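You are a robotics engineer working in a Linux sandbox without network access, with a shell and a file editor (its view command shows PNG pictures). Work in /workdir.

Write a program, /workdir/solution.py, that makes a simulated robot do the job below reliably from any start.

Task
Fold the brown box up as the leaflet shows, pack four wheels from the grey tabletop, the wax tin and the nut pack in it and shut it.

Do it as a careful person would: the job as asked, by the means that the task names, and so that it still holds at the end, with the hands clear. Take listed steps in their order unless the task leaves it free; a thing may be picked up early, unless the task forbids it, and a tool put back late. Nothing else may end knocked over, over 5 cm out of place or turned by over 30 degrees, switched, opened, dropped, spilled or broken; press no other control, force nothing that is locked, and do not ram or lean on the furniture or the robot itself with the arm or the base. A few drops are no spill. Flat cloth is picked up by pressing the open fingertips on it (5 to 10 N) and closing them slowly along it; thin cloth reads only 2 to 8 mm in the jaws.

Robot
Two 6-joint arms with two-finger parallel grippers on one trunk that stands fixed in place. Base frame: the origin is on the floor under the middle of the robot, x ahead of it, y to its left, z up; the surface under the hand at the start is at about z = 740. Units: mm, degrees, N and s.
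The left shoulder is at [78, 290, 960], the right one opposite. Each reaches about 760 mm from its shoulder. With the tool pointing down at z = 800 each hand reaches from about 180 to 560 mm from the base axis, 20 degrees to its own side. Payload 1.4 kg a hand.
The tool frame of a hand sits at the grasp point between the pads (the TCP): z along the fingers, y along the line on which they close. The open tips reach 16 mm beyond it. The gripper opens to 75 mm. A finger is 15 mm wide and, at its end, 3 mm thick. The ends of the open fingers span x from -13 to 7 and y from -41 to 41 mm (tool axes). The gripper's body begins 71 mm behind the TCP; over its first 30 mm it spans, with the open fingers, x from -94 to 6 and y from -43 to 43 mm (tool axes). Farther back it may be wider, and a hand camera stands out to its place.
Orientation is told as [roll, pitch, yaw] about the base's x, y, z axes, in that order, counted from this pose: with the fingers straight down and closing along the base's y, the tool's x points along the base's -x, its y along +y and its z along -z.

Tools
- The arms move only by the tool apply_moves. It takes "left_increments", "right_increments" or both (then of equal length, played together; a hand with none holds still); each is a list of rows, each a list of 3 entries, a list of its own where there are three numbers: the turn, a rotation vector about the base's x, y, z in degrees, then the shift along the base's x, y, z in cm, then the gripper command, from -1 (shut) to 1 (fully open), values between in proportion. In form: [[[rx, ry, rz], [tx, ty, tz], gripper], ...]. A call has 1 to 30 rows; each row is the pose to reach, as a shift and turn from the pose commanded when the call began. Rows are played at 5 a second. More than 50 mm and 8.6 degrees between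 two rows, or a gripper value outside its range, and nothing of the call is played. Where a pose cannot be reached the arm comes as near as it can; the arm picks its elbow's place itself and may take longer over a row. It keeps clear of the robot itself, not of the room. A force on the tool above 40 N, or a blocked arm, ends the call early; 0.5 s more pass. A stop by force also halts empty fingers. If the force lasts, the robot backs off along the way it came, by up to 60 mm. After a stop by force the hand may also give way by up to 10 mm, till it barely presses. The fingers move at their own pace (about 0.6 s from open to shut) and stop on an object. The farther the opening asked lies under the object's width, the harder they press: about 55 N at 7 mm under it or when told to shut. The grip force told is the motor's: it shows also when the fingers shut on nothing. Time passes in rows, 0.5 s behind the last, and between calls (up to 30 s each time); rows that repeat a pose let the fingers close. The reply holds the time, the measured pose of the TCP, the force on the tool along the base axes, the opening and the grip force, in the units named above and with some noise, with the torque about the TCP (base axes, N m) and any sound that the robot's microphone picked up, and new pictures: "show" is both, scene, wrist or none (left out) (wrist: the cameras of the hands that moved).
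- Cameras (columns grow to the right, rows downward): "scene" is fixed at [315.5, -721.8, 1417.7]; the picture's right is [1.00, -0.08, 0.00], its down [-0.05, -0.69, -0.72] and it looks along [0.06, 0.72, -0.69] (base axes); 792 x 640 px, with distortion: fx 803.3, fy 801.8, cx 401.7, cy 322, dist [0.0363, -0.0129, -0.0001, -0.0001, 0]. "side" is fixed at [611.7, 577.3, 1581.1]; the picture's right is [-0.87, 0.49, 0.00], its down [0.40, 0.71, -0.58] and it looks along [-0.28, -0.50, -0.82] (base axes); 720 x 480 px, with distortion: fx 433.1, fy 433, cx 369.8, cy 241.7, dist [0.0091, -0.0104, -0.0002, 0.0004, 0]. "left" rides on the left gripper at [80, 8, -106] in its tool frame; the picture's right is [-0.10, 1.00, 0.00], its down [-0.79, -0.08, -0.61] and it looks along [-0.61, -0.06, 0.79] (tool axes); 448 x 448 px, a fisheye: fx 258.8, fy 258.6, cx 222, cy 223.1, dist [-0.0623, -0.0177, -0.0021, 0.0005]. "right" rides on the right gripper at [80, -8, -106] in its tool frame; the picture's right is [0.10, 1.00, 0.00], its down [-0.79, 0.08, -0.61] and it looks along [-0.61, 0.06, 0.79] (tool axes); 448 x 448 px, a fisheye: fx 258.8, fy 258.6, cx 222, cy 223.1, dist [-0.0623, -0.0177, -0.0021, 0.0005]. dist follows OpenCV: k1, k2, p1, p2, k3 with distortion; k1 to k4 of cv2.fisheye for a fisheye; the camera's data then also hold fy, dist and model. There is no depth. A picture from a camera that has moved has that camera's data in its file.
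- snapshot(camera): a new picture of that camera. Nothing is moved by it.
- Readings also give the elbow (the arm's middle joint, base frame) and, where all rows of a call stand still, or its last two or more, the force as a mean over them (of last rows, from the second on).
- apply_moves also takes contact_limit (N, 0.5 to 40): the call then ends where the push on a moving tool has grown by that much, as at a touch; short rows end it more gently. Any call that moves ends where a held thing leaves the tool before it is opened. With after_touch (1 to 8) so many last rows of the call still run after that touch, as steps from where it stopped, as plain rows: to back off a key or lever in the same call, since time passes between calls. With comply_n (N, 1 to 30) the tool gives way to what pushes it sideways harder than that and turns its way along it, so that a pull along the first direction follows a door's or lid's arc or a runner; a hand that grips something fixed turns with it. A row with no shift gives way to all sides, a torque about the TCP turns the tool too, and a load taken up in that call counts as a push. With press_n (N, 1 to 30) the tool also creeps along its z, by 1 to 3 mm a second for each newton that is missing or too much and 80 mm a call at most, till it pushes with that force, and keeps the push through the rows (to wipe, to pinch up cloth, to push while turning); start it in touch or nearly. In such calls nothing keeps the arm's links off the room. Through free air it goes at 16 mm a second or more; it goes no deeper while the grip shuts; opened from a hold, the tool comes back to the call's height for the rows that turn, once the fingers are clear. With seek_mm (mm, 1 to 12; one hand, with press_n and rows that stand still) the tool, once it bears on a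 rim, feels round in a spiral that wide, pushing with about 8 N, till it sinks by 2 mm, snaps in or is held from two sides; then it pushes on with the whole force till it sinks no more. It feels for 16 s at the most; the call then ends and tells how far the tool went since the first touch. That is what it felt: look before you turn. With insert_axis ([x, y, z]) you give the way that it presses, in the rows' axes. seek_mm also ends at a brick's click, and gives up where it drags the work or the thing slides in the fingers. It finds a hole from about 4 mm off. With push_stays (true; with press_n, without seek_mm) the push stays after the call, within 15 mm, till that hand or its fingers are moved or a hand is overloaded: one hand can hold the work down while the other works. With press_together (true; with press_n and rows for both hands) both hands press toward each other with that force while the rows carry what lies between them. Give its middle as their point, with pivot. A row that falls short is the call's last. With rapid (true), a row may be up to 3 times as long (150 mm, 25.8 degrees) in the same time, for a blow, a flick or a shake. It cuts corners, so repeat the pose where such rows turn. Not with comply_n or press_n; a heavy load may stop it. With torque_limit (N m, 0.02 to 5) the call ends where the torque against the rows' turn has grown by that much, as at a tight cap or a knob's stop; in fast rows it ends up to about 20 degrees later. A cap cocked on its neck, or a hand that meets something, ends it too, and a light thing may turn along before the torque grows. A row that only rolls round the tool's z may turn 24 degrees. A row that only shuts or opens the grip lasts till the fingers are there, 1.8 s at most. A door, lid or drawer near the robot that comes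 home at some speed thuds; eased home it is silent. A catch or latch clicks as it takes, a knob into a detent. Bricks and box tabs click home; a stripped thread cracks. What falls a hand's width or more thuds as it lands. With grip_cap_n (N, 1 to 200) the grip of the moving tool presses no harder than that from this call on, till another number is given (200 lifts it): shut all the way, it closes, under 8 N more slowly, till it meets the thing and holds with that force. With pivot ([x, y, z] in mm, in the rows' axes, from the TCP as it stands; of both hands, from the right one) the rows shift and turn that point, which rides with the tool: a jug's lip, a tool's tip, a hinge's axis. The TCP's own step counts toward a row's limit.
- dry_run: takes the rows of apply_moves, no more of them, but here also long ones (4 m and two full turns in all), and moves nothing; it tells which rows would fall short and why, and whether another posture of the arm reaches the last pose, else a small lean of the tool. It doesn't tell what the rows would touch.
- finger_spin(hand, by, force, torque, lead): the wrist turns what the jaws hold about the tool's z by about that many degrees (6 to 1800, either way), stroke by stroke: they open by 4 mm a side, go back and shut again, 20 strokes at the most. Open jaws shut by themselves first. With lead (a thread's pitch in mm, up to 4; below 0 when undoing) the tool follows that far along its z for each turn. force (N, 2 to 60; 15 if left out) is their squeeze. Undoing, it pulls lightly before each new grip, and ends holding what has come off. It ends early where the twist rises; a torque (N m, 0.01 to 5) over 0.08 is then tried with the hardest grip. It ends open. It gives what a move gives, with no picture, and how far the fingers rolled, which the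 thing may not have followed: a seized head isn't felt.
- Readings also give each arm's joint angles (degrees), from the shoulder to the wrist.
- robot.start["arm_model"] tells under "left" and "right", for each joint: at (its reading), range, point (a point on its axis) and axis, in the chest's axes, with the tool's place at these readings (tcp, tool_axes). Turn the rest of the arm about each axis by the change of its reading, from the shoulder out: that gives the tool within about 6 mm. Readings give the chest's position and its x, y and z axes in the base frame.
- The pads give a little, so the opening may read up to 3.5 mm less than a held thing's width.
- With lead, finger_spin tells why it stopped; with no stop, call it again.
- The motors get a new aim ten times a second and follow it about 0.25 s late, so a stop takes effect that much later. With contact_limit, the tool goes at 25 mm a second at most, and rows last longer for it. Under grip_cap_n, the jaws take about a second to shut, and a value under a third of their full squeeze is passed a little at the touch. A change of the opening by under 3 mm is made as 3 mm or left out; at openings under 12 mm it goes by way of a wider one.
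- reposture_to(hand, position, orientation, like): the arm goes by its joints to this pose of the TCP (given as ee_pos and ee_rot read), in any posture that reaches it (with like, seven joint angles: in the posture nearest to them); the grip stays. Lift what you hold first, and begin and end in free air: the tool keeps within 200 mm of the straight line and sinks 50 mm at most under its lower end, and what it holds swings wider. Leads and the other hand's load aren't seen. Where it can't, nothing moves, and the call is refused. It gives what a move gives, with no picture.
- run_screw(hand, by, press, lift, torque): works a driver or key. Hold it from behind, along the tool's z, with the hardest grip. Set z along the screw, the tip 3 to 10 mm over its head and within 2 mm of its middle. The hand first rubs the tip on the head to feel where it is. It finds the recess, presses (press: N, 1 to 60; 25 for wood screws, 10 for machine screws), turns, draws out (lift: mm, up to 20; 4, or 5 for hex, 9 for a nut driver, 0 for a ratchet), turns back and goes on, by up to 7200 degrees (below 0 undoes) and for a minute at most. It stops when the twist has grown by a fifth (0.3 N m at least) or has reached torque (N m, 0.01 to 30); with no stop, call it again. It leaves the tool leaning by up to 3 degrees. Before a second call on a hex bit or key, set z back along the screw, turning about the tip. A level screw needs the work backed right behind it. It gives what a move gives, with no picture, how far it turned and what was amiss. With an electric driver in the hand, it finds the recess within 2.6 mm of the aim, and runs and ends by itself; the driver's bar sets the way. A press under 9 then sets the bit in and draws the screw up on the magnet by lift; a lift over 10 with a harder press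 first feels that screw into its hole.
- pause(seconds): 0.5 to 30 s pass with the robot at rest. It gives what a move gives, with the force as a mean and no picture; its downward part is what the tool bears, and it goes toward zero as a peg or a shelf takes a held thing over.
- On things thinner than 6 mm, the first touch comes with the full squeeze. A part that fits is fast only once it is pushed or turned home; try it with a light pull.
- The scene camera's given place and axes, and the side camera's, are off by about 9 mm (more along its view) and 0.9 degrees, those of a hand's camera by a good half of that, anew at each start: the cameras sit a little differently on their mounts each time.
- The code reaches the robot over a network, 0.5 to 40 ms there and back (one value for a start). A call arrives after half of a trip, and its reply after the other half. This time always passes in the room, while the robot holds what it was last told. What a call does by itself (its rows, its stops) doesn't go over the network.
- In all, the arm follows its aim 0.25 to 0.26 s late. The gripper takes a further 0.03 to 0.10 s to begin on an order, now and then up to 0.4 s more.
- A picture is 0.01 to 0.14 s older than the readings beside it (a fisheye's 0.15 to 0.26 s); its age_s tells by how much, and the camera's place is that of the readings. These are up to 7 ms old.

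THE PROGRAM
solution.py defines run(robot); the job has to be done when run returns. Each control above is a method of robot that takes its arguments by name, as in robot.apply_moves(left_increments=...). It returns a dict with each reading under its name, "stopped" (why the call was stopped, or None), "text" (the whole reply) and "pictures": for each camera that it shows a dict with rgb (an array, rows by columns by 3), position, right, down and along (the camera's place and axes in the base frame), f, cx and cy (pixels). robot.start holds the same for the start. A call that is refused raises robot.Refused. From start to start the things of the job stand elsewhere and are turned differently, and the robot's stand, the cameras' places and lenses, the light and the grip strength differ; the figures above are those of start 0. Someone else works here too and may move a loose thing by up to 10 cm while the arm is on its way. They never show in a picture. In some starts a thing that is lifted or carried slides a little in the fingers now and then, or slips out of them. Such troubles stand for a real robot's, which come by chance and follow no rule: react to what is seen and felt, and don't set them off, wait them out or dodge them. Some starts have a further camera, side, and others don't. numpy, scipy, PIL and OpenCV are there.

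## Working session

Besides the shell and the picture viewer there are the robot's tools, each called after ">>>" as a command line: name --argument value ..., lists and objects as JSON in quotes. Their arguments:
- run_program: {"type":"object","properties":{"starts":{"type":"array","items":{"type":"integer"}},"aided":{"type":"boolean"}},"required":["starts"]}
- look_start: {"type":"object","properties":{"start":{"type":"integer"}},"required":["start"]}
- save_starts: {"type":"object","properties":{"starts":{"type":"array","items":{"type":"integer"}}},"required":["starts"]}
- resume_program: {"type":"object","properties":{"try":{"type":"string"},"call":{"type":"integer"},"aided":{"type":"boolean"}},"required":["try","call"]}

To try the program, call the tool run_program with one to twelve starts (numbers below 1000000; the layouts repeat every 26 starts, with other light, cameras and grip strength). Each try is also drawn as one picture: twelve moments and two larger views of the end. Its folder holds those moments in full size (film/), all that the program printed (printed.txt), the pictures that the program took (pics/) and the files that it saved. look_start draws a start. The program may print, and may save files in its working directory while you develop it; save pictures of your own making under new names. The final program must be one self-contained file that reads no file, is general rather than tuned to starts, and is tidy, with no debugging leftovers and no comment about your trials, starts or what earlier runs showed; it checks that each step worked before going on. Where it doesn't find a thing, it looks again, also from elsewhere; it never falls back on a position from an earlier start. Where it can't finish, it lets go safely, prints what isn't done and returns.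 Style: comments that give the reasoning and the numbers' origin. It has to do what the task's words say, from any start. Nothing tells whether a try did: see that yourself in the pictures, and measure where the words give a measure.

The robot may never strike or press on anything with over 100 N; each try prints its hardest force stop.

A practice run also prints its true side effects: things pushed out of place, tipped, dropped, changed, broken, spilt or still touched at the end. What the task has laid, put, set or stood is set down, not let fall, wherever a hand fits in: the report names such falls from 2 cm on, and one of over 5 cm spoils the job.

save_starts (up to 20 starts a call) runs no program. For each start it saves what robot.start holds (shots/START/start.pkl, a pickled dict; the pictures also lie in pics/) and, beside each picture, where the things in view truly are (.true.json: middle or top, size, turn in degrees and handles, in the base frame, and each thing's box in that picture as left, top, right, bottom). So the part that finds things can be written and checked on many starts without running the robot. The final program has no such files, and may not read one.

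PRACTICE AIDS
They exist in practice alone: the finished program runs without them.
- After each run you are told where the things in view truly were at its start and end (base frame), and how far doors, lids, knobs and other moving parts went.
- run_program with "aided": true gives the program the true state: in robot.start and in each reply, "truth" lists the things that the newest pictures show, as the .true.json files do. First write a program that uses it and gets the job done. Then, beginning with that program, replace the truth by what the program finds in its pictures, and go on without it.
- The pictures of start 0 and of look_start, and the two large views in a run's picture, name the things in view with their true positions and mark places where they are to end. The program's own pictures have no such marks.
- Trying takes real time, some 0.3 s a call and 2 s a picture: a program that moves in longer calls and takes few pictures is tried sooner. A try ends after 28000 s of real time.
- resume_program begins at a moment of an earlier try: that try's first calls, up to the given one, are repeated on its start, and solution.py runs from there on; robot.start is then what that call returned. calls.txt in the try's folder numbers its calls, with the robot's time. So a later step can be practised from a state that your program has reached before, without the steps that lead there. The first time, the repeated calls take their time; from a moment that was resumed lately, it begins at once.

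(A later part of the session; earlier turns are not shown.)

>>> run_program --starts '[2011,2020,2002,2007,121,3001,3002,3004]' --aided true

```text
start 2011: the program ran to its end; ended at 1377 s after 638 calls; force stops 0; side effects: none; picture: runs/074_start2011/film.png
truly, at the start (base frame, mm): brown box middle [359.0, -108.0, 741.0], turned -114.0 degrees; wheel middle [587.0, 22.0, 754.0], turned -83.0 degrees; brown box inside top [361.0, -109.0, 743.0], turned -114.0 degrees; wheel middle [390.0, 258.0, 754.0], turned -83.0 degrees; wheel middle [395.0, 110.0, 754.0], turned -98.0 degrees; wheel middle [506.0, 192.0, 754.0], turned -45.0 degrees; wax tin middle [314.0, -350.0, 753.0], turned 40.0 degrees; nut pack middle [491.0, -391.0, 751.0], turned 65.0 degrees; brown box left front ear middle [317.0, 60.0, 741.0], turned to -0.0 degrees (shut 90.0, open 0.0); brown box right side middle [303.0, -232.0, 741.0], turned to 0.0 degrees (shut 90.0, open 0.0); brown box right back ear middle [400.0, -276.0, 741.0], turned to 0.0 degrees (shut 90.0, open 0.0); brown box left side middle [415.0, 16.0, 741.0], turned to 0.0 degrees (shut 90.0, open 0.0); brown box back wall middle [456.0, -152.0, 741.0], turned to -0.0 degrees (shut 90.0, open 0.0); brown box right front ear middle [205.0, -188.0, 741.0], turned to -0.0 degrees (shut 90.0, open 0.0); brown box front wall middle [262.0, -65.0, 741.0], turned to -0.0 degrees (shut 90.0, open 0.0); brown box wall top middle [237.0, -53.0, 741.0], turned to -0.0 degrees (shut 90.0, open 0.0)
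truly, at the end (base frame, mm): brown box middle [431.0, -20.0, 741.0], turned 155.0 degrees; brown box inside top [431.0, -21.0, 743.0], turned 155.0 degrees; brown box right front ear middle [389.0, 86.0, 766.0], turned to 89.6 degrees (shut 90.0, open 0.0); brown box right side middle [330.0, 27.0, 766.0], turned to 89.7 degrees (shut 90.0, open 0.0); brown box right lid wing middle [332.0, 21.0, 768.0], turned to 90.2 degrees (shut 90.0, open 0.0); brown box wall top middle [464.0, 52.0, 791.0], turned to 82.9 degrees (shut 90.0, open 0.0); brown box front wall middle [465.0, 55.0, 766.0], turned to 89.5 degrees (shut 90.0, open 0.0); brown box inner wall middle [462.0, 48.0, 767.0], turned to 96.2 degrees (shut 90.0, open 0.0); brown box lid flap middle [461.0, 44.0, 764.0], turned to 84.9 degrees (shut 90.0, open 0.0); brown box lid middle [428.0, -26.0, 787.0], turned to 94.8 degrees (shut 90.0, open 0.0); brown box back wall middle [397.0, -95.0, 766.0], turned to 87.6 degrees (shut 90.0, open 0.0); brown box left lid wing middle [527.0, -68.0, 768.0], turned to 90.2 degrees (shut 90.0, open 0.0); brown box left side middle [533.0, -66.0, 766.0], turned to 89.7 degrees (shut 90.0, open 0.0)
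truly, parts that move: brown box left front ear turns from 90 (shut) to 0 (open) degrees: -0 at the start, -5.9 to 155.5 on the way, 89.6 at the end; brown box right side turns from 90 (shut) to 0 (open) degrees: 0 at the start, 0 to 140.3 on the way, 89.7 at the end; brown box right back ear turns from 90 (shut) to 0 (open) degrees: 0 at the start, -10.8 to 162.1 on the way, 93.9 at the end; brown box left side turns from 90 (shut) to 0 (open) degrees: 0 at the start, 0 to 138.5 on the way, 89.7 at the end; brown box back wall turns from 90 (shut) to 0 (open) degrees: -0 at the start, -1.6 to 87.6 on the way, 87.6 at the end; brown box right front ear turns from 90 (shut) to 0 (open) degrees: -0 at the start, -8.9 to 156.6 on the way, 89.6 at the end; brown box front wall turns from 90 (shut) to 0 (open) degrees: -0 at the start, -0 to 91.3 on the way, 89.5 at the end; brown box wall top turns from 90 (shut) to 0 (open) degrees: -0 at the start, -0 to 90.2 on the way, 82.9 at the end
ALL DONE 1377.0

start 2020: the program ran to its end; ended at 1379 s after 631 calls; force stops 0; side effects: none; picture: runs/074_start2020/film.png
truly, at the start (base frame, mm): brown box middle [318.0, -8.0, 741.0], turned -89.0 degrees; wheel middle [461.0, 366.0, 754.0], turned -66.0 degrees; brown box inside top [320.0, -8.0, 743.0], turned -89.0 degrees; wheel middle [317.0, 309.0, 754.0], turned -54.0 degrees; wheel middle [265.0, 203.0, 754.0], turned -77.0 degrees; wheel middle [468.0, 241.0, 754.0], turned -55.0 degrees; wax tin middle [308.0, -276.0, 753.0], turned 166.0 degrees; nut pack middle [397.0, -317.0, 751.0], turned 1.0 degrees; brown box left side middle [315.0, 129.0, 741.0], turned to 0.0 degrees (shut 90.0, open 0.0); brown box front wall middle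 [212.0, -10.0, 741.0], turned to -0.0 degrees (shut 90.0, open 0.0); brown box left back ear middle [420.0, 131.0, 741.0], turned to 0.0 degrees (shut 90.0, open 0.0); brown box right side middle [321.0, -144.0, 741.0], turned to 0.0 degrees (shut 90.0, open 0.0); brown box right front ear middle [214.0, -146.0, 741.0], turned to -0.0 degrees (shut 90.0, open 0.0); brown box wall top middle [184.0, -11.0, 741.0], turned to -0.0 degrees (shut 90.0, open 0.0); brown box inner wall middle [156.0, -11.0, 741.0], turned to -0.0 degrees (shut 90.0, open 0.0); brown box left front ear middle [207.0, 126.0, 741.0], turned to -0.0 degrees (shut 90.0, open 0.0)
truly, at the end (base frame, mm): brown box middle [419.0, -13.0, 741.0], turned 156.0 degrees; brown box inside top [419.0, -15.0, 743.0], turned 156.0 degrees; brown box right side middle [317.0, 32.0, 766.0], turned to 89.7 degrees (shut 90.0, open 0.0); brown box right lid wing middle [319.0, 25.0, 768.0], turned to 90.2 degrees (shut 90.0, open 0.0); brown box wall top middle [451.0, 59.0, 791.0], turned to 83.7 degrees (shut 90.0, open 0.0); brown box front wall middle [452.0, 62.0, 766.0], turned to 89.4 degrees (shut 90.0, open 0.0); brown box inner wall middle [449.0, 55.0, 767.0], turned to 95.4 degrees (shut 90.0, open 0.0); brown box lid flap middle [447.0, 51.0, 764.0], turned to 85.0 degrees (shut 90.0, open 0.0); brown box lid middle [416.0, -20.0, 787.0], turned to 94.8 degrees (shut 90.0, open 0.0); brown box back wall middle [386.0, -89.0, 766.0], turned to 87.6 degrees (shut 90.0, open 0.0); brown box left lid wing middle [515.0, -61.0, 768.0], turned to 89.6 degrees (shut 90.0, open 0.0); brown box left side middle [521.0, -58.0, 766.0], turned to 89.7 degrees (shut 90.0, open 0.0)
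truly, parts that move: brown box left side turns from 90 (shut) to 0 (open) degrees: 0 at the start, 0 to 138.3 on the way, 89.7 at the end; brown box front wall turns from 90 (shut) to 0 (open) degrees: -0 at the start, -0 to 91.4 on the way, 89.4 at the end; brown box left back ear turns from 90 (shut) to 0 (open) degrees: 0 at the start, -5.8 to 162.5 on the way, 89.7 at the end; brown box right side turns from 90 (shut) to 0 (open) degrees: 0 at the start, 0 to 140.4 on the way, 89.7 at the end; brown box right front ear turns from 90 (shut) to 0 (open) degrees: -0 at the start, -9.2 to 157 on the way, 89.6 at the end; brown box wall top turns from 90 (shut) to 0 (open) degrees: -0 at the start, -0 to 91.9 on the way, 83.7 at the end; brown box inner wall turns from 90 (shut) to 0 (open) degrees: -0 at the start, -0 to 109.7 on the way, 95.4 at the end; brown box left front ear turns from 90 (shut) to 0 (open) degrees: -0 at the start, -5.7 to 156 on the way, 89.6 at the end
trying again, since the wax tin is no longer where it was seen
ALL DONE 1379.2

start 2002: the program ran to its end; ended at 771 s after 413 calls; force stops 0; side effects: none; picture: runs/074_start2002/film.png
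truly, at the start (base frame, mm): brown box middle [312.0, -48.0, 741.0], turned -90.0 degrees; wheel middle [309.0, 181.0, 754.0], turned -95.0 degrees; brown box inside top [314.0, -48.0, 743.0], turned -90.0 degrees; wheel middle [390.0, 189.0, 754.0], turned -74.0 degrees; wheel middle [267.0, 294.0, 754.0], turned -56.0 degrees; wheel middle [378.0, 306.0, 754.0], turned -37.0 degrees; wax tin middle [333.0, -263.0, 753.0], turned 174.0 degrees; nut pack middle [447.0, -338.0, 751.0], turned -146.0 degrees; brown box front wall middle [206.0, -47.0, 741.0], turned to -0.0 degrees (shut 90.0, open 0.0); brown box left side middle [313.0, 88.0, 741.0], turned to 0.0 degrees (shut 90.0, open 0.0); brown box wall top middle [178.0, -47.0, 741.0], turned to -0.0 degrees (shut 90.0, open 0.0); brown box left front ear middle [205.0, 89.0, 741.0], turned to -0.0 degrees (shut 90.0, open 0.0); brown box inner wall middle [151.0, -47.0, 741.0], turned to -0.0 degrees (shut 90.0, open 0.0); brown box right side middle [312.0, -184.0, 741.0], turned to 0.0 degrees (shut 90.0, open 0.0); brown box right front ear middle [205.0, -183.0, 741.0], turned to -0.0 degrees (shut 90.0, open 0.0); brown box left back ear middle [418.0, 88.0, 741.0], turned to 0.0 degrees (shut 90.0, open 0.0)
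truly, at the end (base frame, mm): brown box middle [435.0, -68.0, 741.0], turned -141.0 degrees; wheel middle [456.0, 239.0, 754.0], turned -63.0 degrees; brown box inside top [437.0, -69.0, 743.0], turned -141.0 degrees; wheel middle [317.0, 378.0, 754.0], turned -23.0 degrees; wheel middle [267.0, 294.0, 754.0], turned -56.0 degrees; wheel middle [378.0, 306.0, 754.0], turned -37.0 degrees; wax tin middle [341.0, -410.0, 753.0], turned 142.0 degrees; nut pack middle [436.0, -407.0, 751.0], turned -107.0 degrees; brown box inner wall middle [374.0, 7.0, 804.0], turned to 67.5 degrees (shut 90.0, open 0.0); brown box wall top middle [364.0, 19.0, 784.0], turned to 14.5 degrees (shut 90.0, open 0.0); brown box right back ear middle [413.0, -223.0, 766.0], turned to -2.3 degrees (shut 90.0, open 0.0); brown box right lid wing middle [472.0, -311.0, 742.0], turned to 1.0 degrees (shut 90.0, open 0.0); brown box left front ear middle [451.0, 48.0, 770.0], turned to 86.6 degrees (shut 90.0, open 0.0); brown box front wall middle [374.0, 7.0, 761.0], turned to 52.2 degrees (shut 90.0, open 0.0); brown box right side middle [347.0, -141.0, 766.0], turned to 83.3 degrees (shut 90.0, open 0.0); brown box right front ear middle [320.0, -62.0, 769.0], turned to 90.8 degrees (shut 90.0, open 0.0)
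truly, parts that move: brown box front wall turns from 90 (shut) to 0 (open) degrees: -0 at the start, -0 to 91.3 on the way, 52.2 at the end; brown box left side turns from 90 (shut) to 0 (open) degrees: 0 at the start, 0 to 138.2 on the way, 81.7 at the end; brown box wall top turns from 90 (shut) to 0 (open) degrees: -0 at the start, -1.6 to 81.8 on the way, 14.5 at the end; brown box left front ear turns from 90 (shut) to 0 (open) degrees: -0 at the start, -5.4 to 157.2 on the way, 86.6 at the end; brown box inner wall turns from 90 (shut) to 0 (open) degrees: -0 at the start, -0 to 121.8 on the way, 67.5 at the end; brown box right side turns from 90 (shut) to 0 (open) degrees: 0 at the start, 0 to 140.7 on the way, 83.3 at the end; brown box right front ear turns from 90 (shut) to 0 (open) degrees: -0 at the start, -9.8 to 155.6 on the way, 90.8 at the end; brown box left back ear turns from 90 (shut) to 0 (open) degrees: 0 at the start, -5.5 to 1 on the way, -1.1 at the end
trying again, since the nut pack is not between the jaws
trying again, since the left hand does not hold the front wall
trying again, since the left hand does not hold the front wall
trying again, since the left hand does not hold the front wall
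trying again, since the left hand does not hold the front wall
FAILED fold and lock the front wall it did not work in 4 tries

start 2007: the program ran to its end; ended at 1373 s after 627 calls; force stops 0; side effects: none; picture: runs/074_start2007/film.png
truly, at the start (base frame, mm): brown box middle [439.0, 23.0, 741.0], turned -98.0 degrees; wheel middle [470.0, 291.0, 754.0], turned -54.0 degrees; brown box inside top [440.0, 23.0, 743.0], turned -98.0 degrees; wheel middle [518.0, 416.0, 754.0], turned -27.0 degrees; wheel middle [345.0, 385.0, 754.0], turned -78.0 degrees; wheel middle [353.0, 274.0, 754.0], turned -63.0 degrees; wax tin middle [409.0, -253.0, 753.0], turned 144.0 degrees; nut pack middle [629.0, -227.0, 751.0], turned -140.0 degrees; brown box left front ear middle [351.0, 172.0, 741.0], turned to -0.0 degrees (shut 90.0, open 0.0); brown box left side middle [457.0, 158.0, 741.0], turned to 0.0 degrees (shut 90.0, open 0.0); brown box front wall middle [333.0, 37.0, 741.0], turned to -0.0 degrees (shut 90.0, open 0.0); brown box wall top middle [306.0, 41.0, 741.0], turned to -0.0 degrees (shut 90.0, open 0.0); brown box inner wall middle [279.0, 45.0, 741.0], turned to -0.0 degrees (shut 90.0, open 0.0); brown box left back ear middle [562.0, 143.0, 741.0], turned to 0.0 degrees (shut 90.0, open 0.0); brown box back wall middle [544.0, 8.0, 741.0], turned to -0.0 degrees (shut 90.0, open 0.0); brown box right front ear middle [314.0, -97.0, 741.0], turned to -0.0 degrees (shut 90.0, open 0.0)
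truly, at the end (base frame, mm): brown box middle [421.0, -36.0, 741.0], turned 153.0 degrees; brown box inside top [420.0, -37.0, 743.0], turned 153.0 degrees; brown box right side middle [322.0, 15.0, 766.0], turned to 89.8 degrees (shut 90.0, open 0.0); brown box right lid wing middle [324.0, 9.0, 770.0], turned to 90.5 degrees (shut 90.0, open 0.0); brown box wall top middle [457.0, 34.0, 791.0], turned to 83.0 degrees (shut 90.0, open 0.0); brown box front wall middle [458.0, 37.0, 766.0], turned to 89.5 degrees (shut 90.0, open 0.0); brown box inner wall middle [455.0, 31.0, 767.0], turned to 96.1 degrees (shut 90.0, open 0.0); brown box lid flap middle [453.0, 27.0, 767.0], turned to 86.2 degrees (shut 90.0, open 0.0); brown box lid middle [418.0, -42.0, 789.0], turned to 93.6 degrees (shut 90.0, open 0.0); brown box back wall middle [383.0, -109.0, 766.0], turned to 87.8 degrees (shut 90.0, open 0.0); brown box left side middle [520.0, -87.0, 766.0], turned to 89.7 degrees (shut 90.0, open 0.0)
truly, parts that move: brown box left front ear turns from 90 (shut) to 0 (open) degrees: -0 at the start, -6.1 to 157.5 on the way, 89.6 at the end; brown box left side turns from 90 (shut) to 0 (open) degrees: 0 at the start, 0 to 138.6 on the way, 89.7 at the end; brown box front wall turns from 90 (shut) to 0 (open) degrees: -0 at the start, -0 to 91.5 on the way, 89.5 at the end; brown box wall top turns from 90 (shut) to 0 (open) degrees: -0 at the start, -0 to 91.4 on the way, 83 at the end; brown box inner wall turns from 90 (shut) to 0 (open) degrees: -0 at the start, -0 to 110.6 on the way, 96.1 at the end; brown box left back ear turns from 90 (shut) to 0 (open) degrees: 0 at the start, -6.3 to 159.3 on the way, 92 at the end; brown box back wall turns from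 90 (shut) to 0 (open) degrees: -0 at the start, -1.6 to 88.8 on the way, 87.8 at the end; brown box right front ear turns from 90 (shut) to 0 (open) degrees: -0 at the start, -10.6 to 156.7 on the way, 89.6 at the end
ALL DONE 1373.1

start 121: the program ran to its end; ended at 1387 s after 632 calls; force stops 0; side effects: none; picture: runs/074_start121/film.png
truly, at the start (base frame, mm): brown box middle [313.0, -52.0, 741.0], turned -94.0 degrees; wheel middle [466.0, 158.0, 754.0], turned -65.0 degrees; brown box inside top [314.0, -52.0, 743.0], turned -94.0 degrees; wheel middle [347.0, 165.0, 754.0], turned -89.0 degrees; wheel middle [471.0, 325.0, 754.0], turned -57.0 degrees; wheel middle [368.0, 261.0, 754.0], turned -99.0 degrees; wax tin middle [321.0, -308.0, 753.0], turned 71.0 degrees; nut pack middle [429.0, -270.0, 751.0], turned 140.0 degrees; brown box right side middle [304.0, -188.0, 741.0], turned to 0.0 degrees (shut 90.0, open 0.0); brown box left side middle [321.0, 84.0, 741.0], turned to 0.0 degrees (shut 90.0, open 0.0); brown box right front ear middle [197.0, -181.0, 741.0], turned to -0.0 degrees (shut 90.0, open 0.0); brown box right back ear middle [410.0, -195.0, 741.0], turned to 0.0 degrees (shut 90.0, open 0.0); brown box front wall middle [207.0, -46.0, 741.0], turned to -0.0 degrees (shut 90.0, open 0.0); brown box back wall middle [419.0, -59.0, 741.0], turned to -0.0 degrees (shut 90.0, open 0.0); brown box left back ear middle [427.0, 77.0, 741.0], turned to 0.0 degrees (shut 90.0, open 0.0); brown box wall top middle [179.0, -44.0, 741.0], turned to -0.0 degrees (shut 90.0, open 0.0)
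truly, at the end (base frame, mm): brown box middle [427.0, -25.0, 741.0], turned 155.0 degrees; brown box inside top [426.0, -27.0, 743.0], turned 155.0 degrees; brown box right side middle [325.0, 22.0, 766.0], turned to 89.7 degrees (shut 90.0, open 0.0); brown box right lid wing middle [328.0, 16.0, 769.0], turned to 90.5 degrees (shut 90.0, open 0.0); brown box wall top middle [460.0, 46.0, 791.0], turned to 82.6 degrees (shut 90.0, open 0.0); brown box front wall middle [461.0, 49.0, 766.0], turned to 89.5 degrees (shut 90.0, open 0.0); brown box inner wall middle [458.0, 43.0, 767.0], turned to 96.5 degrees (shut 90.0, open 0.0); brown box lid flap middle [456.0, 39.0, 765.0], turned to 85.5 degrees (shut 90.0, open 0.0); brown box lid middle [424.0, -31.0, 788.0], turned to 94.3 degrees (shut 90.0, open 0.0); brown box back wall middle [392.0, -100.0, 766.0], turned to 87.8 degrees (shut 90.0, open 0.0); leaflet middle [648.0, 350.0, 873.0], turned -92.0 degrees; brown box left side middle [528.0, -72.0, 766.0], turned to 89.7 degrees (shut 90.0, open 0.0)
truly, parts that move: brown box right side turns from 90 (shut) to 0 (open) degrees: 0 at the start, 0 to 141.4 on the way, 89.7 at the end; brown box left side turns from 90 (shut) to 0 (open) degrees: 0 at the start, 0 to 138.7 on the way, 89.7 at the end; brown box right front ear turns from 90 (shut) to 0 (open) degrees: -0 at the start, -11.3 to 155.5 on the way, 89.6 at the end; brown box right back ear turns from 90 (shut) to 0 (open) degrees: 0 at the start, -13.6 to 161.8 on the way, 93.8 at the end; brown box front wall turns from 90 (shut) to 0 (open) degrees: -0 at the start, -0 to 91.3 on the way, 89.5 at the end; brown box back wall turns from 90 (shut) to 0 (open) degrees: -0 at the start, -1.6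 to 87.9 on the way, 87.8 at the end; brown box left back ear turns from 90 (shut) to 0 (open) degrees: 0 at the start, -6.4 to 160.8 on the way, 91.3 at the end; brown box wall top turns from 90 (shut) to 0 (open) degrees: -0 at the start, -0 to 91.6 on the way, 82.6 at the end
ALL DONE 1387.0

start 3001: the program ran to its end; ended at 1393 s after 629 calls; force stops 0; side effects: none; picture: runs/074_start3001/film.png
truly, at the start (base frame, mm): brown box middle [392.0, 13.0, 741.0], turned -87.0 degrees; wheel middle [404.0, 256.0, 754.0], turned -85.0 degrees; brown box inside top [394.0, 13.0, 743.0], turned -87.0 degrees; wheel middle [487.0, 393.0, 754.0], turned -7.0 degrees; wheel middle [361.0, 405.0, 754.0], turned -107.0 degrees; wheel middle [532.0, 248.0, 754.0], turned -68.0 degrees; wax tin middle [378.0, -293.0, 753.0], turned -62.0 degrees; nut pack middle [493.0, -237.0, 751.0], turned -32.0 degrees; brown box left front ear middle [277.0, 143.0, 741.0], turned to -0.0 degrees (shut 90.0, open 0.0); brown box left side middle [384.0, 149.0, 741.0], turned to 0.0 degrees (shut 90.0, open 0.0); brown box left back ear middle [490.0, 155.0, 741.0], turned to 0.0 degrees (shut 90.0, open 0.0); brown box right front ear middle [292.0, -129.0, 741.0], turned to -0.0 degrees (shut 90.0, open 0.0); brown box front wall middle [286.0, 7.0, 741.0], turned to -0.0 degrees (shut 90.0, open 0.0); brown box wall top middle [258.0, 5.0, 741.0], turned to -0.0 degrees (shut 90.0, open 0.0); brown box right side middle [400.0, -123.0, 741.0], turned to 0.0 degrees (shut 90.0, open 0.0); brown box inner wall middle [231.0, 4.0, 741.0], turned to -0.0 degrees (shut 90.0, open 0.0)
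truly, at the end (base frame, mm): brown box middle [430.0, -27.0, 741.0], turned 155.0 degrees; brown box inside top [429.0, -29.0, 743.0], turned 155.0 degrees; brown box right side middle [328.0, 20.0, 766.0], turned to 89.7 degrees (shut 90.0, open 0.0); brown box right lid wing middle [331.0, 14.0, 768.0], turned to 91.0 degrees (shut 90.0, open 0.0); brown box wall top middle [463.0, 44.0, 791.0], turned to 83.0 degrees (shut 90.0, open 0.0); brown box front wall middle [464.0, 47.0, 766.0], turned to 89.5 degrees (shut 90.0, open 0.0); brown box inner wall middle [461.0, 40.0, 767.0], turned to 96.1 degrees (shut 90.0, open 0.0); brown box lid flap middle [459.0, 36.0, 764.0], turned to 85.1 degrees (shut 90.0, open 0.0); brown box lid middle [427.0, -34.0, 787.0], turned to 94.6 degrees (shut 90.0, open 0.0); brown box back wall middle [394.0, -102.0, 766.0], turned to 87.6 degrees (shut 90.0, open 0.0); brown box left lid wing middle [525.0, -77.0, 768.0], turned to 89.6 degrees (shut 90.0, open 0.0); brown box left side middle [531.0, -75.0, 766.0], turned to 89.7 degrees (shut 90.0, open 0.0)
truly, parts that move: brown box left front ear turns from 90 (shut) to 0 (open) degrees: -0 at the start, -6.3 to 158.8 on the way, 89.6 at the end; brown box left side turns from 90 (shut) to 0 (open) degrees: 0 at the start, 0 to 138.7 on the way, 89.7 at the end; brown box left back ear turns from 90 (shut) to 0 (open) degrees: 0 at the start, -6.5 to 162.2 on the way, 90.1 at the end; brown box right front ear turns from 90 (shut) to 0 (open) degrees: -0 at the start, -9.5 to 157.6 on the way, 89.6 at the end; brown box front wall turns from 90 (shut) to 0 (open) degrees: -0 at the start, -0 to 91.4 on the way, 89.5 at the end; brown box wall top turns from 90 (shut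) to 0 (open) degrees: -0 at the start, -0 to 93 on the way, 83 at the end; brown box right side turns from 90 (shut) to 0 (open) degrees: 0 at the start, 0 to 140.6 on the way, 89.7 at the end; brown box inner wall turns from 90 (shut) to 0 (open) degrees: -0 at the start, -0 to 111.2 on the way, 96.1 at the end
trying again, since the wheel is not between the jaws
ALL DONE 1393.4

start 3002: the program ran to its end; ended at 1427 s after 651 calls; force stops 0; side effects: none; picture: runs/074_start3002/film.png
truly, at the start (base frame, mm): brown box middle [305.0, -173.0, 741.0], turned -94.0 degrees; wheel middle [253.0, 171.0, 754.0], turned -43.0 degrees; brown box inside top [307.0, -173.0, 743.0], turned -94.0 degrees; wheel middle [440.0, 60.0, 754.0], turned -57.0 degrees; wheel middle [399.0, 193.0, 754.0], turned -60.0 degrees; wheel middle [306.0, 40.0, 754.0], turned -100.0 degrees; wax tin middle [379.0, -391.0, 753.0], turned -101.0 degrees; nut pack middle [486.0, -402.0, 751.0], turned -73.0 degrees; brown box left side middle [315.0, -38.0, 741.0], turned to 0.0 degrees (shut 90.0, open 0.0); brown box left front ear middle [208.0, -30.0, 741.0], turned to -0.0 degrees (shut 90.0, open 0.0); brown box right side middle [295.0, -309.0, 741.0], turned to 0.0 degrees (shut 90.0, open 0.0); brown box right back ear middle [400.0, -317.0, 741.0], turned to 0.0 degrees (shut 90.0, open 0.0); brown box left back ear middle [420.0, -46.0, 741.0], turned to 0.0 degrees (shut 90.0, open 0.0); brown box back wall middle [411.0, -181.0, 741.0], turned to -0.0 degrees (shut 90.0, open 0.0); brown box right front ear middle [188.0, -301.0, 741.0], turned to -0.0 degrees (shut 90.0, open 0.0); brown box front wall middle [199.0, -165.0, 741.0], turned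 to -0.0 degrees (shut 90.0, open 0.0)
truly, at the end (base frame, mm): brown box middle [428.0, -27.0, 741.0], turned 155.0 degrees; brown box inside top [427.0, -29.0, 743.0], turned 155.0 degrees; brown box right side middle [327.0, 20.0, 766.0], turned to 89.7 degrees (shut 90.0, open 0.0); brown box right lid wing middle [329.0, 14.0, 768.0], turned to 90.5 degrees (shut 90.0, open 0.0); brown box wall top middle [461.0, 44.0, 791.0], turned to 82.3 degrees (shut 90.0, open 0.0); brown box front wall middle [463.0, 47.0, 766.0], turned to 89.5 degrees (shut 90.0, open 0.0); brown box inner wall middle [460.0, 40.0, 767.0], turned to 96.8 degrees (shut 90.0, open 0.0); brown box lid flap middle [458.0, 36.0, 764.0], turned to 85.1 degrees (shut 90.0, open 0.0); brown box lid middle [425.0, -34.0, 787.0], turned to 94.6 degrees (shut 90.0, open 0.0); brown box back wall middle [393.0, -102.0, 766.0], turned to 87.8 degrees (shut 90.0, open 0.0); leaflet middle [652.0, 301.0, 873.0], turned -84.0 degrees; brown box left lid wing middle [523.0, -77.0, 768.0], turned to 89.6 degrees (shut 90.0, open 0.0); brown box left side middle [529.0, -75.0, 766.0], turned to 89.7 degrees (shut 90.0, open 0.0)
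truly, parts that move: brown box left side turns from 90 (shut) to 0 (open) degrees: 0 at the start, 0 to 138.6 on the way, 89.7 at the end; brown box left front ear turns from 90 (shut) to 0 (open) degrees: -0 at the start, -6.1 to 158.3 on the way, 89.6 at the end; brown box right side turns from 90 (shut) to 0 (open) degrees: 0 at the start, 0 to 141.5 on the way, 89.7 at the end; brown box right back ear turns from 90 (shut) to 0 (open) degrees: 0 at the start, -13.7 to 163.7 on the way, 94.5 at the end; brown box left back ear turns from 90 (shut) to 0 (open) degrees: 0 at the start, -6.3 to 161.6 on the way, 91.6 at the end; brown box back wall turns from 90 (shut) to 0 (open) degrees: -0 at the start, -1.5 to 87.8 on the way, 87.8 at the end; brown box right front ear turns from 90 (shut) to 0 (open) degrees: -0 at the start, -11.5 to 159.4 on the way, 89.6 at the end; brown box front wall turns from 90 (shut) to 0 (open) degrees: -0 at the start, -0 to 91.4 on the way, 89.5 at the end
ALL DONE 1427.0

start 3004: the program ran to its end; ended at 1652 s after 801 calls; force stops 0; side effects: none; picture: runs/074_start3004/film.png
truly, at the start (base frame, mm): brown box middle [385.0, -47.0, 741.0], turned -87.0 degrees; wheel middle [429.0, 190.0, 754.0], turned -25.0 degrees; brown box inside top [387.0, -47.0, 743.0], turned -87.0 degrees; wheel middle [419.0, 325.0, 754.0], turned -67.0 degrees; wheel middle [323.0, 283.0, 754.0], turned -86.0 degrees; wheel middle [254.0, 176.0, 754.0], turned -104.0 degrees; wax tin middle [265.0, -263.0, 753.0], turned -103.0 degrees; nut pack middle [306.0, -368.0, 751.0], turned -23.0 degrees; brown box right front ear middle [285.0, -189.0, 741.0], turned to -0.0 degrees (shut 90.0, open 0.0); brown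 box front wall middle [279.0, -53.0, 741.0], turned to -0.0 degrees (shut 90.0, open 0.0); brown box wall top middle [251.0, -55.0, 741.0], turned to -0.0 degrees (shut 90.0, open 0.0); brown box left side middle [377.0, 89.0, 741.0], turned to 0.0 degrees (shut 90.0, open 0.0); brown box right side middle [393.0, -183.0, 741.0], turned to 0.0 degrees (shut 90.0, open 0.0); brown box inner wall middle [224.0, -56.0, 741.0], turned to -0.0 degrees (shut 90.0, open 0.0); brown box left front ear middle [270.0, 82.0, 741.0], turned to -0.0 degrees (shut 90.0, open 0.0); brown box left back ear middle [483.0, 94.0, 741.0], turned to 0.0 degrees (shut 90.0, open 0.0)
truly, at the end (base frame, mm): brown box middle [416.0, -16.0, 741.0], turned 156.0 degrees; brown box inside top [415.0, -18.0, 743.0], turned 156.0 degrees; brown box right front ear middle [373.0, 89.0, 766.0], turned to 89.6 degrees (shut 90.0, open 0.0); brown box right side middle [314.0, 30.0, 766.0], turned to 89.7 degrees (shut 90.0, open 0.0); brown box right lid wing middle [317.0, 24.0, 768.0], turned to 90.4 degrees (shut 90.0, open 0.0); brown box wall top middle [448.0, 55.0, 791.0], turned to 85.1 degrees (shut 90.0, open 0.0); brown box front wall middle [450.0, 58.0, 766.0], turned to 89.4 degrees (shut 90.0, open 0.0); brown box inner wall middle [447.0, 52.0, 767.0], turned to 94.0 degrees (shut 90.0, open 0.0); brown box lid flap middle [445.0, 48.0, 764.0], turned to 85.0 degrees (shut 90.0, open 0.0); brown box lid middle [413.0, -23.0, 787.0], turned to 94.7 degrees (shut 90.0, open 0.0); brown box back wall middle [382.0, -92.0, 766.0], turned to 87.6 degrees (shut 90.0, open 0.0); brown box left lid wing middle [512.0, -65.0, 768.0], turned to 89.7 degrees (shut 90.0, open 0.0); brown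 box left side middle [518.0, -62.0, 766.0], turned to 89.7 degrees (shut 90.0, open 0.0)
truly, parts that move: brown box right front ear turns from 90 (shut) to 0 (open) degrees: -0 at the start, -10.8 to 158.6 on the way, 89.6 at the end; brown box front wall turns from 90 (shut) to 0 (open) degrees: -0 at the start, -2.8 to 91.4 on the way, 89.4 at the end; brown box wall top turns from 90 (shut) to 0 (open) degrees: -0 at the start, -0 to 93.9 on the way, 85.1 at the end; brown box left side turns from 90 (shut) to 0 (open) degrees: 0 at the start, 0 to 138.1 on the way, 89.7 at the end; brown box right side turns from 90 (shut) to 0 (open) degrees: 0 at the start, 0 to 141.2 on the way, 89.7 at the end; brown box inner wall turns from 90 (shut) to 0 (open) degrees: -0 at the start, -4.5 to 109.3 on the way, 94 at the end; brown box left front ear turns from 90 (shut) to 0 (open) degrees: -0 at the start, -5.2 to 157.2 on the way, 89.6 at the end; brown box left back ear turns from 90 (shut) to 0 (open) degrees: 0 at the start, -5.3 to 160.8 on the way, 89.4 at the end
trying again, since the wax tin is no longer where it was seen
trying again, since the left hand does not hold the front wall
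ALL DONE 1651.6
```

```bash
cd /workdir; ls runs | tail -20; sed -n 295,440p src/f_fold.py
```

```text
073_start1064
073_start1065
073_start1080
073_start1086
073_start2002
073_start2005
073_start2007
073_start2011
073_start2015
073_start2019
073_start2020
073_start2025
074_start121
074_start2002
074_start2007
074_start2011
074_start2020
074_start3001
074_start3002
074_start3004
            # The jaws span the ear and its wall, and only at the end does the outer finger come to bear on the wall.
            return against(angle, min(70, 6 + 42 * sin(angle) + (162 - angle)), 0, force)

        start = self.angle(name)
        self.press(OTHER[side], 10, -s * 50, 10)
        self.travel(side, against(start, 70, 12).but(45 * Z), against(start, 70, 12), height=130)
        self.go(side, *[closing(angle, 1.5) for angle in steps(start, 162)], speed=80, rest=25, yielding=True)
        self.go(side, *map(closing, steps(162, 80)), speed=120, yielding=True)
        self.go(side, self.hands.aim(side).but(45 * Z), speed=120)
        self.belief.assume_crease(name, 86, 6)
        self.withdraw(OTHER[side])
        self.go_home(side)

    # ----- the front wall
    # Its three creases keep too little to be folded one by one. So the left hand, once under the flat wall,
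    # stays on it till it is rolled over the ears. "Bend" is the sum of the wall top's and the inner wall's angles.

    def bend(self):
        return self.angle("wall top") + self.angle("inner wall")

    def is_rolled(self):
        """Let go, the wall stays rolled only with its tabs caught; else it springs back to a bend of 105 at the most."""
        return self.bend() > 150

    def assume_front_wall_rolled(self):
        for name, angle in (("front wall", 90), ("wall top", 80), ("inner wall", 100), ("right side", 88), ("left side", 88)):
            self.belief.assume_crease(name, angle, 2)

    def on_front_flap(self, wall, top, inner, lean, opening, force, reach):
        """The left hand's farther fingertip on the outside of the inner wall, with the three creases at these angles."""
        axes, shift = panel_frames(dict(zip(FRONT_CREASES, (wall, top, inner))))["inner wall"]
        corner = np.interp(wall + top + inner, [160, 200], [3, 0])      # first the finger's back touches, later its pad
        return self.at(axes @ A([-reach, 25, 0]) + shift, tool_axes(-90, (-lean, 0)), opening,
                       (0, opening / 2 + corner, TIP[2]), force * axes[:, 2])

    def curling(self, bend, wall=90, effort=1):
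        """The farther fingertip curls the wall top and the inner wall over by so much in all, while the nearer one
        comes to lie outside the front wall. Lean and spare opening keep that one from landing on the wall's top."""
        top, reach = min(max(bend - 15, bend / 2), 98), np.interp(bend, [24, 60], [167, 173])       # the first crease yields first
        lean = min(45, np.interp(bend, [20, 45, 80, 105, 125], [45, 35, 25, 14, 0]) + 90 - wall)
        moment, spare = np.interp(bend, [0, 45, 80, 120], [0, 330, 330, 300]), np.interp(bend, [30, 84, 112], [30, 14, 0])
        tip = self.on_front_flap(wall, top, bend - top, lean, 0, 0, reach)
        span = (tip.place - self.at((-HALF_X, 0, CARD / 2), DOWN, 0).place) @ self.way([sin(wall), 0, cos(wall)]) + CARD / 2
        aim = self.on_front_flap(wall, top, bend - top, lean, span / sin(wall + lean) + spare, effort * moment / (reach - 135), reach)
        return aim.but(push=aim.push + self.way(X) * max(0, 3.5 - aim.push @ self.way(X)))        # 3.5 N keep the front wall up

    def hold_for_front_wall(self):
        """Held a little beyond upright, the right side's edge is a stop for the front wall."""
        if not self.is_near(FRONT_PLACE, (40, 40, 12)):
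            self.return_to_work_place()
        self.take_side("right", x=15, tilt=-20)
        self.roll("right", "right side", 93, 0 * Z)
        self.carry_box("right", FRONT_PLACE)
        self.observe(["left"])

    def raise_front_wall(self):
        """The right hand tips the box, so that the left fingers get under the flat wall and can push it up."""
        held = self.hands.aim("right")
        self.tip_box("right", 9, 150)
        low = self.at((-155, 25, 14), tool_axes(-90, (-45, 0)), 0)
        self.travel("left", low.but(self.way([-50, 0, 60])), low.but(self.way([-45, 0, 3])))
        self.go("left", low)
        under = self.on_front_flap(14, 7, 6, 45, 0, 2.5, 152)
        self.both({"right": [held.but(push=-5 * Z - under.push * [1, 1, 0])], "left": [under]}, speed=40)
        self.braced("left", under)
        self.braced("left", *[self.on_front_flap(angle, 8, 7, 45, max(0, angle - 45), 3.5, 158) for angle in steps(14, 88)])
        for name, angle in (("front wall", 89), ("wall top", 6), ("inner wall", 5), ("left front ear", 90), ("right front ear", 90)):
            self.belief.assume_crease(name, angle, 3)
        self.belief.box_may_have_moved(6, 2)
        self.belief.fit(self.hands.look([*self.fixed_cameras, "left"]))

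    def raise_sprung_wall(self, bend):
        """A wall that has sprung half way back is taken between the jaws as it stands."""
        wall = self.angle("front wall")
        first = self.curling(bend - 10, wall).but(push=0 * Z)
        first = first.but(opening=min(75, first.opening + 12))
        self.travel("left", first.but(-50 * first.rot[:, 2]), height=125)
        self.go("left", first)
        self.follow("left", [self.curling(bend, angle, 0) for angle in steps(wall, 90)])

    def roll_front_wall(self, start):
        """Curl the wall over from that bend on, slide the jaws down astride it, and squeeze it together."""
        def astride(opening, height, down, lean=0):
            return self.at((WALL_OUTSIDE, 25, height), tool_axes(-90, (0, lean)), opening, (0, -opening / 2, TIP[2]), (2, 0, -down))

        self.belief.assume_crease("right side", 93, 2)
        self.roll("right", "right side", 89, -5 * Z)        # the inner wall has to pass between the sides
        self.follow("left", [self.curling(bend) for bend in range(24, 61, 12) if bend > start])
        # From here on a harder push inward would only bend the ears into the inner wall's way.
        self.follow("left", [self.curling(bend) for bend in range(72, 121, 12) if bend > start - 12], ways=Z)
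        self.follow("left", [astride(36, 24, 10), astride(31, 19, 8)], most=18, ways=Z)
        # The sloping wall bears the hand up till it is nearly upright. The lean makes room for the right hand.
        for opening, down, lean in ((24, 6, 0), (17, 4, 0), (12, 3, 0), (12, 3, 24), (0, 2, 24)):
            self.braced("left", astride(max(opening, 9), 20, down, lean).but(opening=opening), yielding=True, rest=2)
        self.check_hold("left", "front wall", DOUBLE_WALL)
        self.assume_front_wall_rolled()
        self.relax("left", -2 * Z)
        self.withdraw("right", opening=30)

    def lock_front_wall(self):
        """The right hand presses on the wall's top while the left jaws hold the tabs over their slots. They click
        in at about 22 N once the jaws let the inner wall slide; if not, the jaws squeeze them into line again.
        It takes both hands' push, each well under the 40 N stop, to seat them so deep that the wall can be a handle."""
        self.observe(["right"])
        top = self.at((WALL_MIDDLE, -90, WALL_TOP), tool_axes(0, (0, -10)), 0, TIP - 3 * X, -27 * Z)
        felt = self.in_box(self.hands.place("left", TIP))[0]        # the wall's middle; its inner edge stands highest
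        beside = self.at((felt + 2, 45, WALL_TOP), tool_axes(-90, (0, 24)), 0, TIP_EDGE)
        self.go("left", self.hands.aim("left"), grip_cap_n=7, rest=4, yielding=True)
        self.touch("right", top)
        for opening, force in ((14, 27), (0, 29), (14, 31), (0, 27), (14, 33)):
            self.go("right", top.but(push=-force * Z), rest=2, yielding=True)
            self.go("left", self.hands.aim("left").but(opening=opening), grip_cap_n=30, rest=5, yielding=True)
            if self.hands.clicks:
                break
        self.draw_back("left", 55, 30)
        if self.hands.clicks:
            self.go("left", beside.but(14 * Z))
            self.go("left", beside.but(-3 * Z), speed=20)
            self.go("left", beside.but(push=-28 * Z), rest=15, yielding=True)
        self.withdraw("left", 40)
        self.withdraw("right", 30)

    def fold_front_wall(self):
        if self.is_rolled():
            self.hold_front(False, 25, lean=24)
        else:
            bend, self.hands.clicks = self.bend(), 0
            self.hold_for_front_wall()
            if self.angle("front wall") < 25:
                self.raise_front_wall()
            else:
                self.raise_sprung_wall(bend)
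            self.roll_front_wall(bend)
        self.lock_front_wall()

    # ----- the lid

    def flap_pinch(self, opening, wall, flap, tilt=20, push=(0, 0, 0)):
        """The right hand's fingers astride the flap's free edge, 22 mm deep; the push is given in the lid's axes."""
        along, across = A([-cos(tilt), sin(tilt), 0]), A([-sin(tilt), -cos(tilt), 0])
        folds = {"back wall": wall, "lid flap": flap}
        aim = self.at((303, -10, CARD / 2), np.c_[across, np.cross(along, across), along], opening, panel="lid flap", folds=folds)
        return aim.but(push=self.way(turn(-wall * Y) @ A(push, float)))

    def raise_lid(self):
        """Tipping the box lifts the lid's end to where it can be pinched. A pull along the lid keeps its own crease
```

```bash
cd /workdir; cat src/g_job.py; wc -l src/*.py
```

```text
# ---------------------------------------------------------------- the job

class Job(Folder, Packer):
    def fold(self, step, least):
        """A step that is to leave these creases folded by at least so much."""
        self.attempt(step, lambda: all(self.angle(name) >= angle for name, angle in least.items()), tuple(least))

    def bring(self, pose):
        self.attempt(lambda: self.move_box(pose), lambda: self.is_near(pose))

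    def fold_and_lock_front_wall(self):
        """Pictures show whether the wall is rolled over; only their click tells that the tabs are in their slots."""
        self.attempt(self.fold_front_wall, lambda: self.hands.clicks and self.is_rolled(), FRONT_CREASES)
        self.assume_front_wall_rolled()

    def is_shut(self):
        """Within 7 degrees of level, the lid's flap is two thirds of the way down behind the front wall."""
        return self.angle("back wall") + self.angle("lid") > 173

    def shut(self):
        """Without overhang the flap lands on the wall, and under their push the fingers slide up to 4 mm outward.
        An arm's error stays the same from try to try, so each try aims differently."""
        overhangs = iter((8, 12, 4, 14))
        self.attempt(lambda: self.shut_lid(next(overhangs)), self.is_shut, LID_CREASES)

    def plan(self):
        """The steps in the leaflet's order. Each least angle lies some 10 degrees under what the card keeps of a good fold."""
        yield "find the flat box", self.survey
        yield "make room for folding", self.clear_table
        # The back ear is measured along with the right side, since a second try starts from it.
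        yield "fold the right side up", partial(self.fold, self.fold_right_side, {"right side": 72, "right back ear": -20})
        yield "fold the left side up", partial(self.fold, self.fold_left_side, {"left side": 72})
        for side in ("right", "left"):
            yield f"fold the {side} front ear in", partial(self.fold, partial(self.fold_ear, side, "front"), {side + " front ear": 80})
        yield "fold and lock the front wall", self.fold_and_lock_front_wall
        for side in ("right", "left"):
            yield f"fold the {side} back ear in", partial(self.fold, partial(self.fold_ear, side, "back"), {side + " back ear": 80})
        yield "raise the back wall and the lid", partial(self.fold, self.raise_lid, {"back wall": 22})
        for side in ("right", "left"):
            yield f"fold the {side} wing", partial(self.fold, partial(self.fold_wing, side), {side + " lid wing": 75})
        yield "fold the lid's flap", partial(self.fold, self.fold_flap, {"lid flap": 55})
        yield "turn the box for packing", partial(self.bring, PACKING_PLACE)
        yield "pack the wheels, the wax tin and the nut pack", self.pack
        yield "turn the box for shutting", partial(self.bring, SHUTTING_PLACE)
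        yield "shut the lid", self.shut


def run(robot):
    job = Job(robot)
    plan = list(job.plan())
    for number, (name, step) in enumerate(plan):
        try:
            step()
        except Exception as trouble:        # whatever the cause, the hands must not stay on the work
            print(f"Could not {name}: {trouble}.")
            print("Not done: " + "; ".join(name for name, _ in plan[number:]) + ".")
            job.let_go()
            return
    print("Done: the box is folded, packed and shut.")
   243 src/a_geom.py
   514 src/b_see.py
   173 src/c_move.py
   247 src/d_work.py
   228 src/e_pack.py
   536 src/f_fold.py
    61 src/g_job.py
  2002 total
```

```bash
cd /workdir; cat dev/fw.py; ls runs/074_start2002 | head -50; wc runs/074_start2002/trace.txt; cat runs/074_start2002/printed.txt | head -60
```

```text
# fw.py RUN.. : compact spiral record: per frame  T/I/F feL/feR sL/sR dx,dz Fx,Fz
import sys,re
for run in sys.argv[1:]:
    txt=open(f'runs/{run}/trace.txt').read(); txt=txt[txt.index('fold and lock'):].split('right back ear in')[0]; print('##',run); out=[]; prev=None
    for l in txt.split('\n'):
        m=re.match(r'\s+(\d+) (roll_front|raise_spru|\w*curl\w*):(\d+) l (\S+) d (\S+) F (\S+) w(\d+)(.*)',l)
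        if l.startswith('trying'): out.append((None,'\n  RETRY '+l[20:60]+'\n')); continue
        if 'click' in l: out.append((None,'CLICK'))
        if not m or m[2]=='raise_spru' and '-s' not in sys.argv: continue
        v=dict(re.findall(r'(\w+)=(-?\d+)\b',m[8])); d=m[5].split(','); F=m[6].split(',')
        key=m[4]+m[7] if int(m[7])<30 else m[4]
        s='[%s+%s e%s/%s s%s d%s,%s f%s]'%(v.get('T','?'),v.get('I','?'),v.get('feL','?'),v.get('feR','?'),v.get('sL','?'),d[0],d[2],F[2])
        if out and out[-1][0]==key: out[-1]=(key,s)
        else: out.append((key,s))
    print(' '.join(o[1] for o in out))
calls.txt
film
film.png
log09.pkl
log10.pkl
log100.pkl
log101.pkl
log102.pkl
log103.pkl
log104.pkl
log105.pkl
log108.pkl
log109.pkl
log11.pkl
log110.pkl
log111.pkl
log112.pkl
log113.pkl
log114.pkl
log115.pkl
log116.pkl
log117.pkl
log118.pkl
log119.pkl
log12.pkl
log120.pkl
log121.pkl
log122.pkl
log123.pkl
log124.pkl
log125.pkl
log126.pkl
log127.pkl
log128.pkl
log129.pkl
log13.pkl
log130.pkl
log131.pkl
log132.pkl
log133.pkl
log14.pkl
log15.pkl
log16.pkl
log17.pkl
log18.pkl
log19.pkl
log20.pkl
log21.pkl
log22.pkl
log23.pkl
  402  4910 32315 runs/074_start2002/trace.txt
trying again, since the nut pack is not between the jaws
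trying again, since the left hand does not hold the front wall
trying again, since the left hand does not hold the front wall
trying again, since the left hand does not hold the front wall
trying again, since the left hand does not hold the front wall
FAILED fold and lock the front wall it did not work in 4 tries
```

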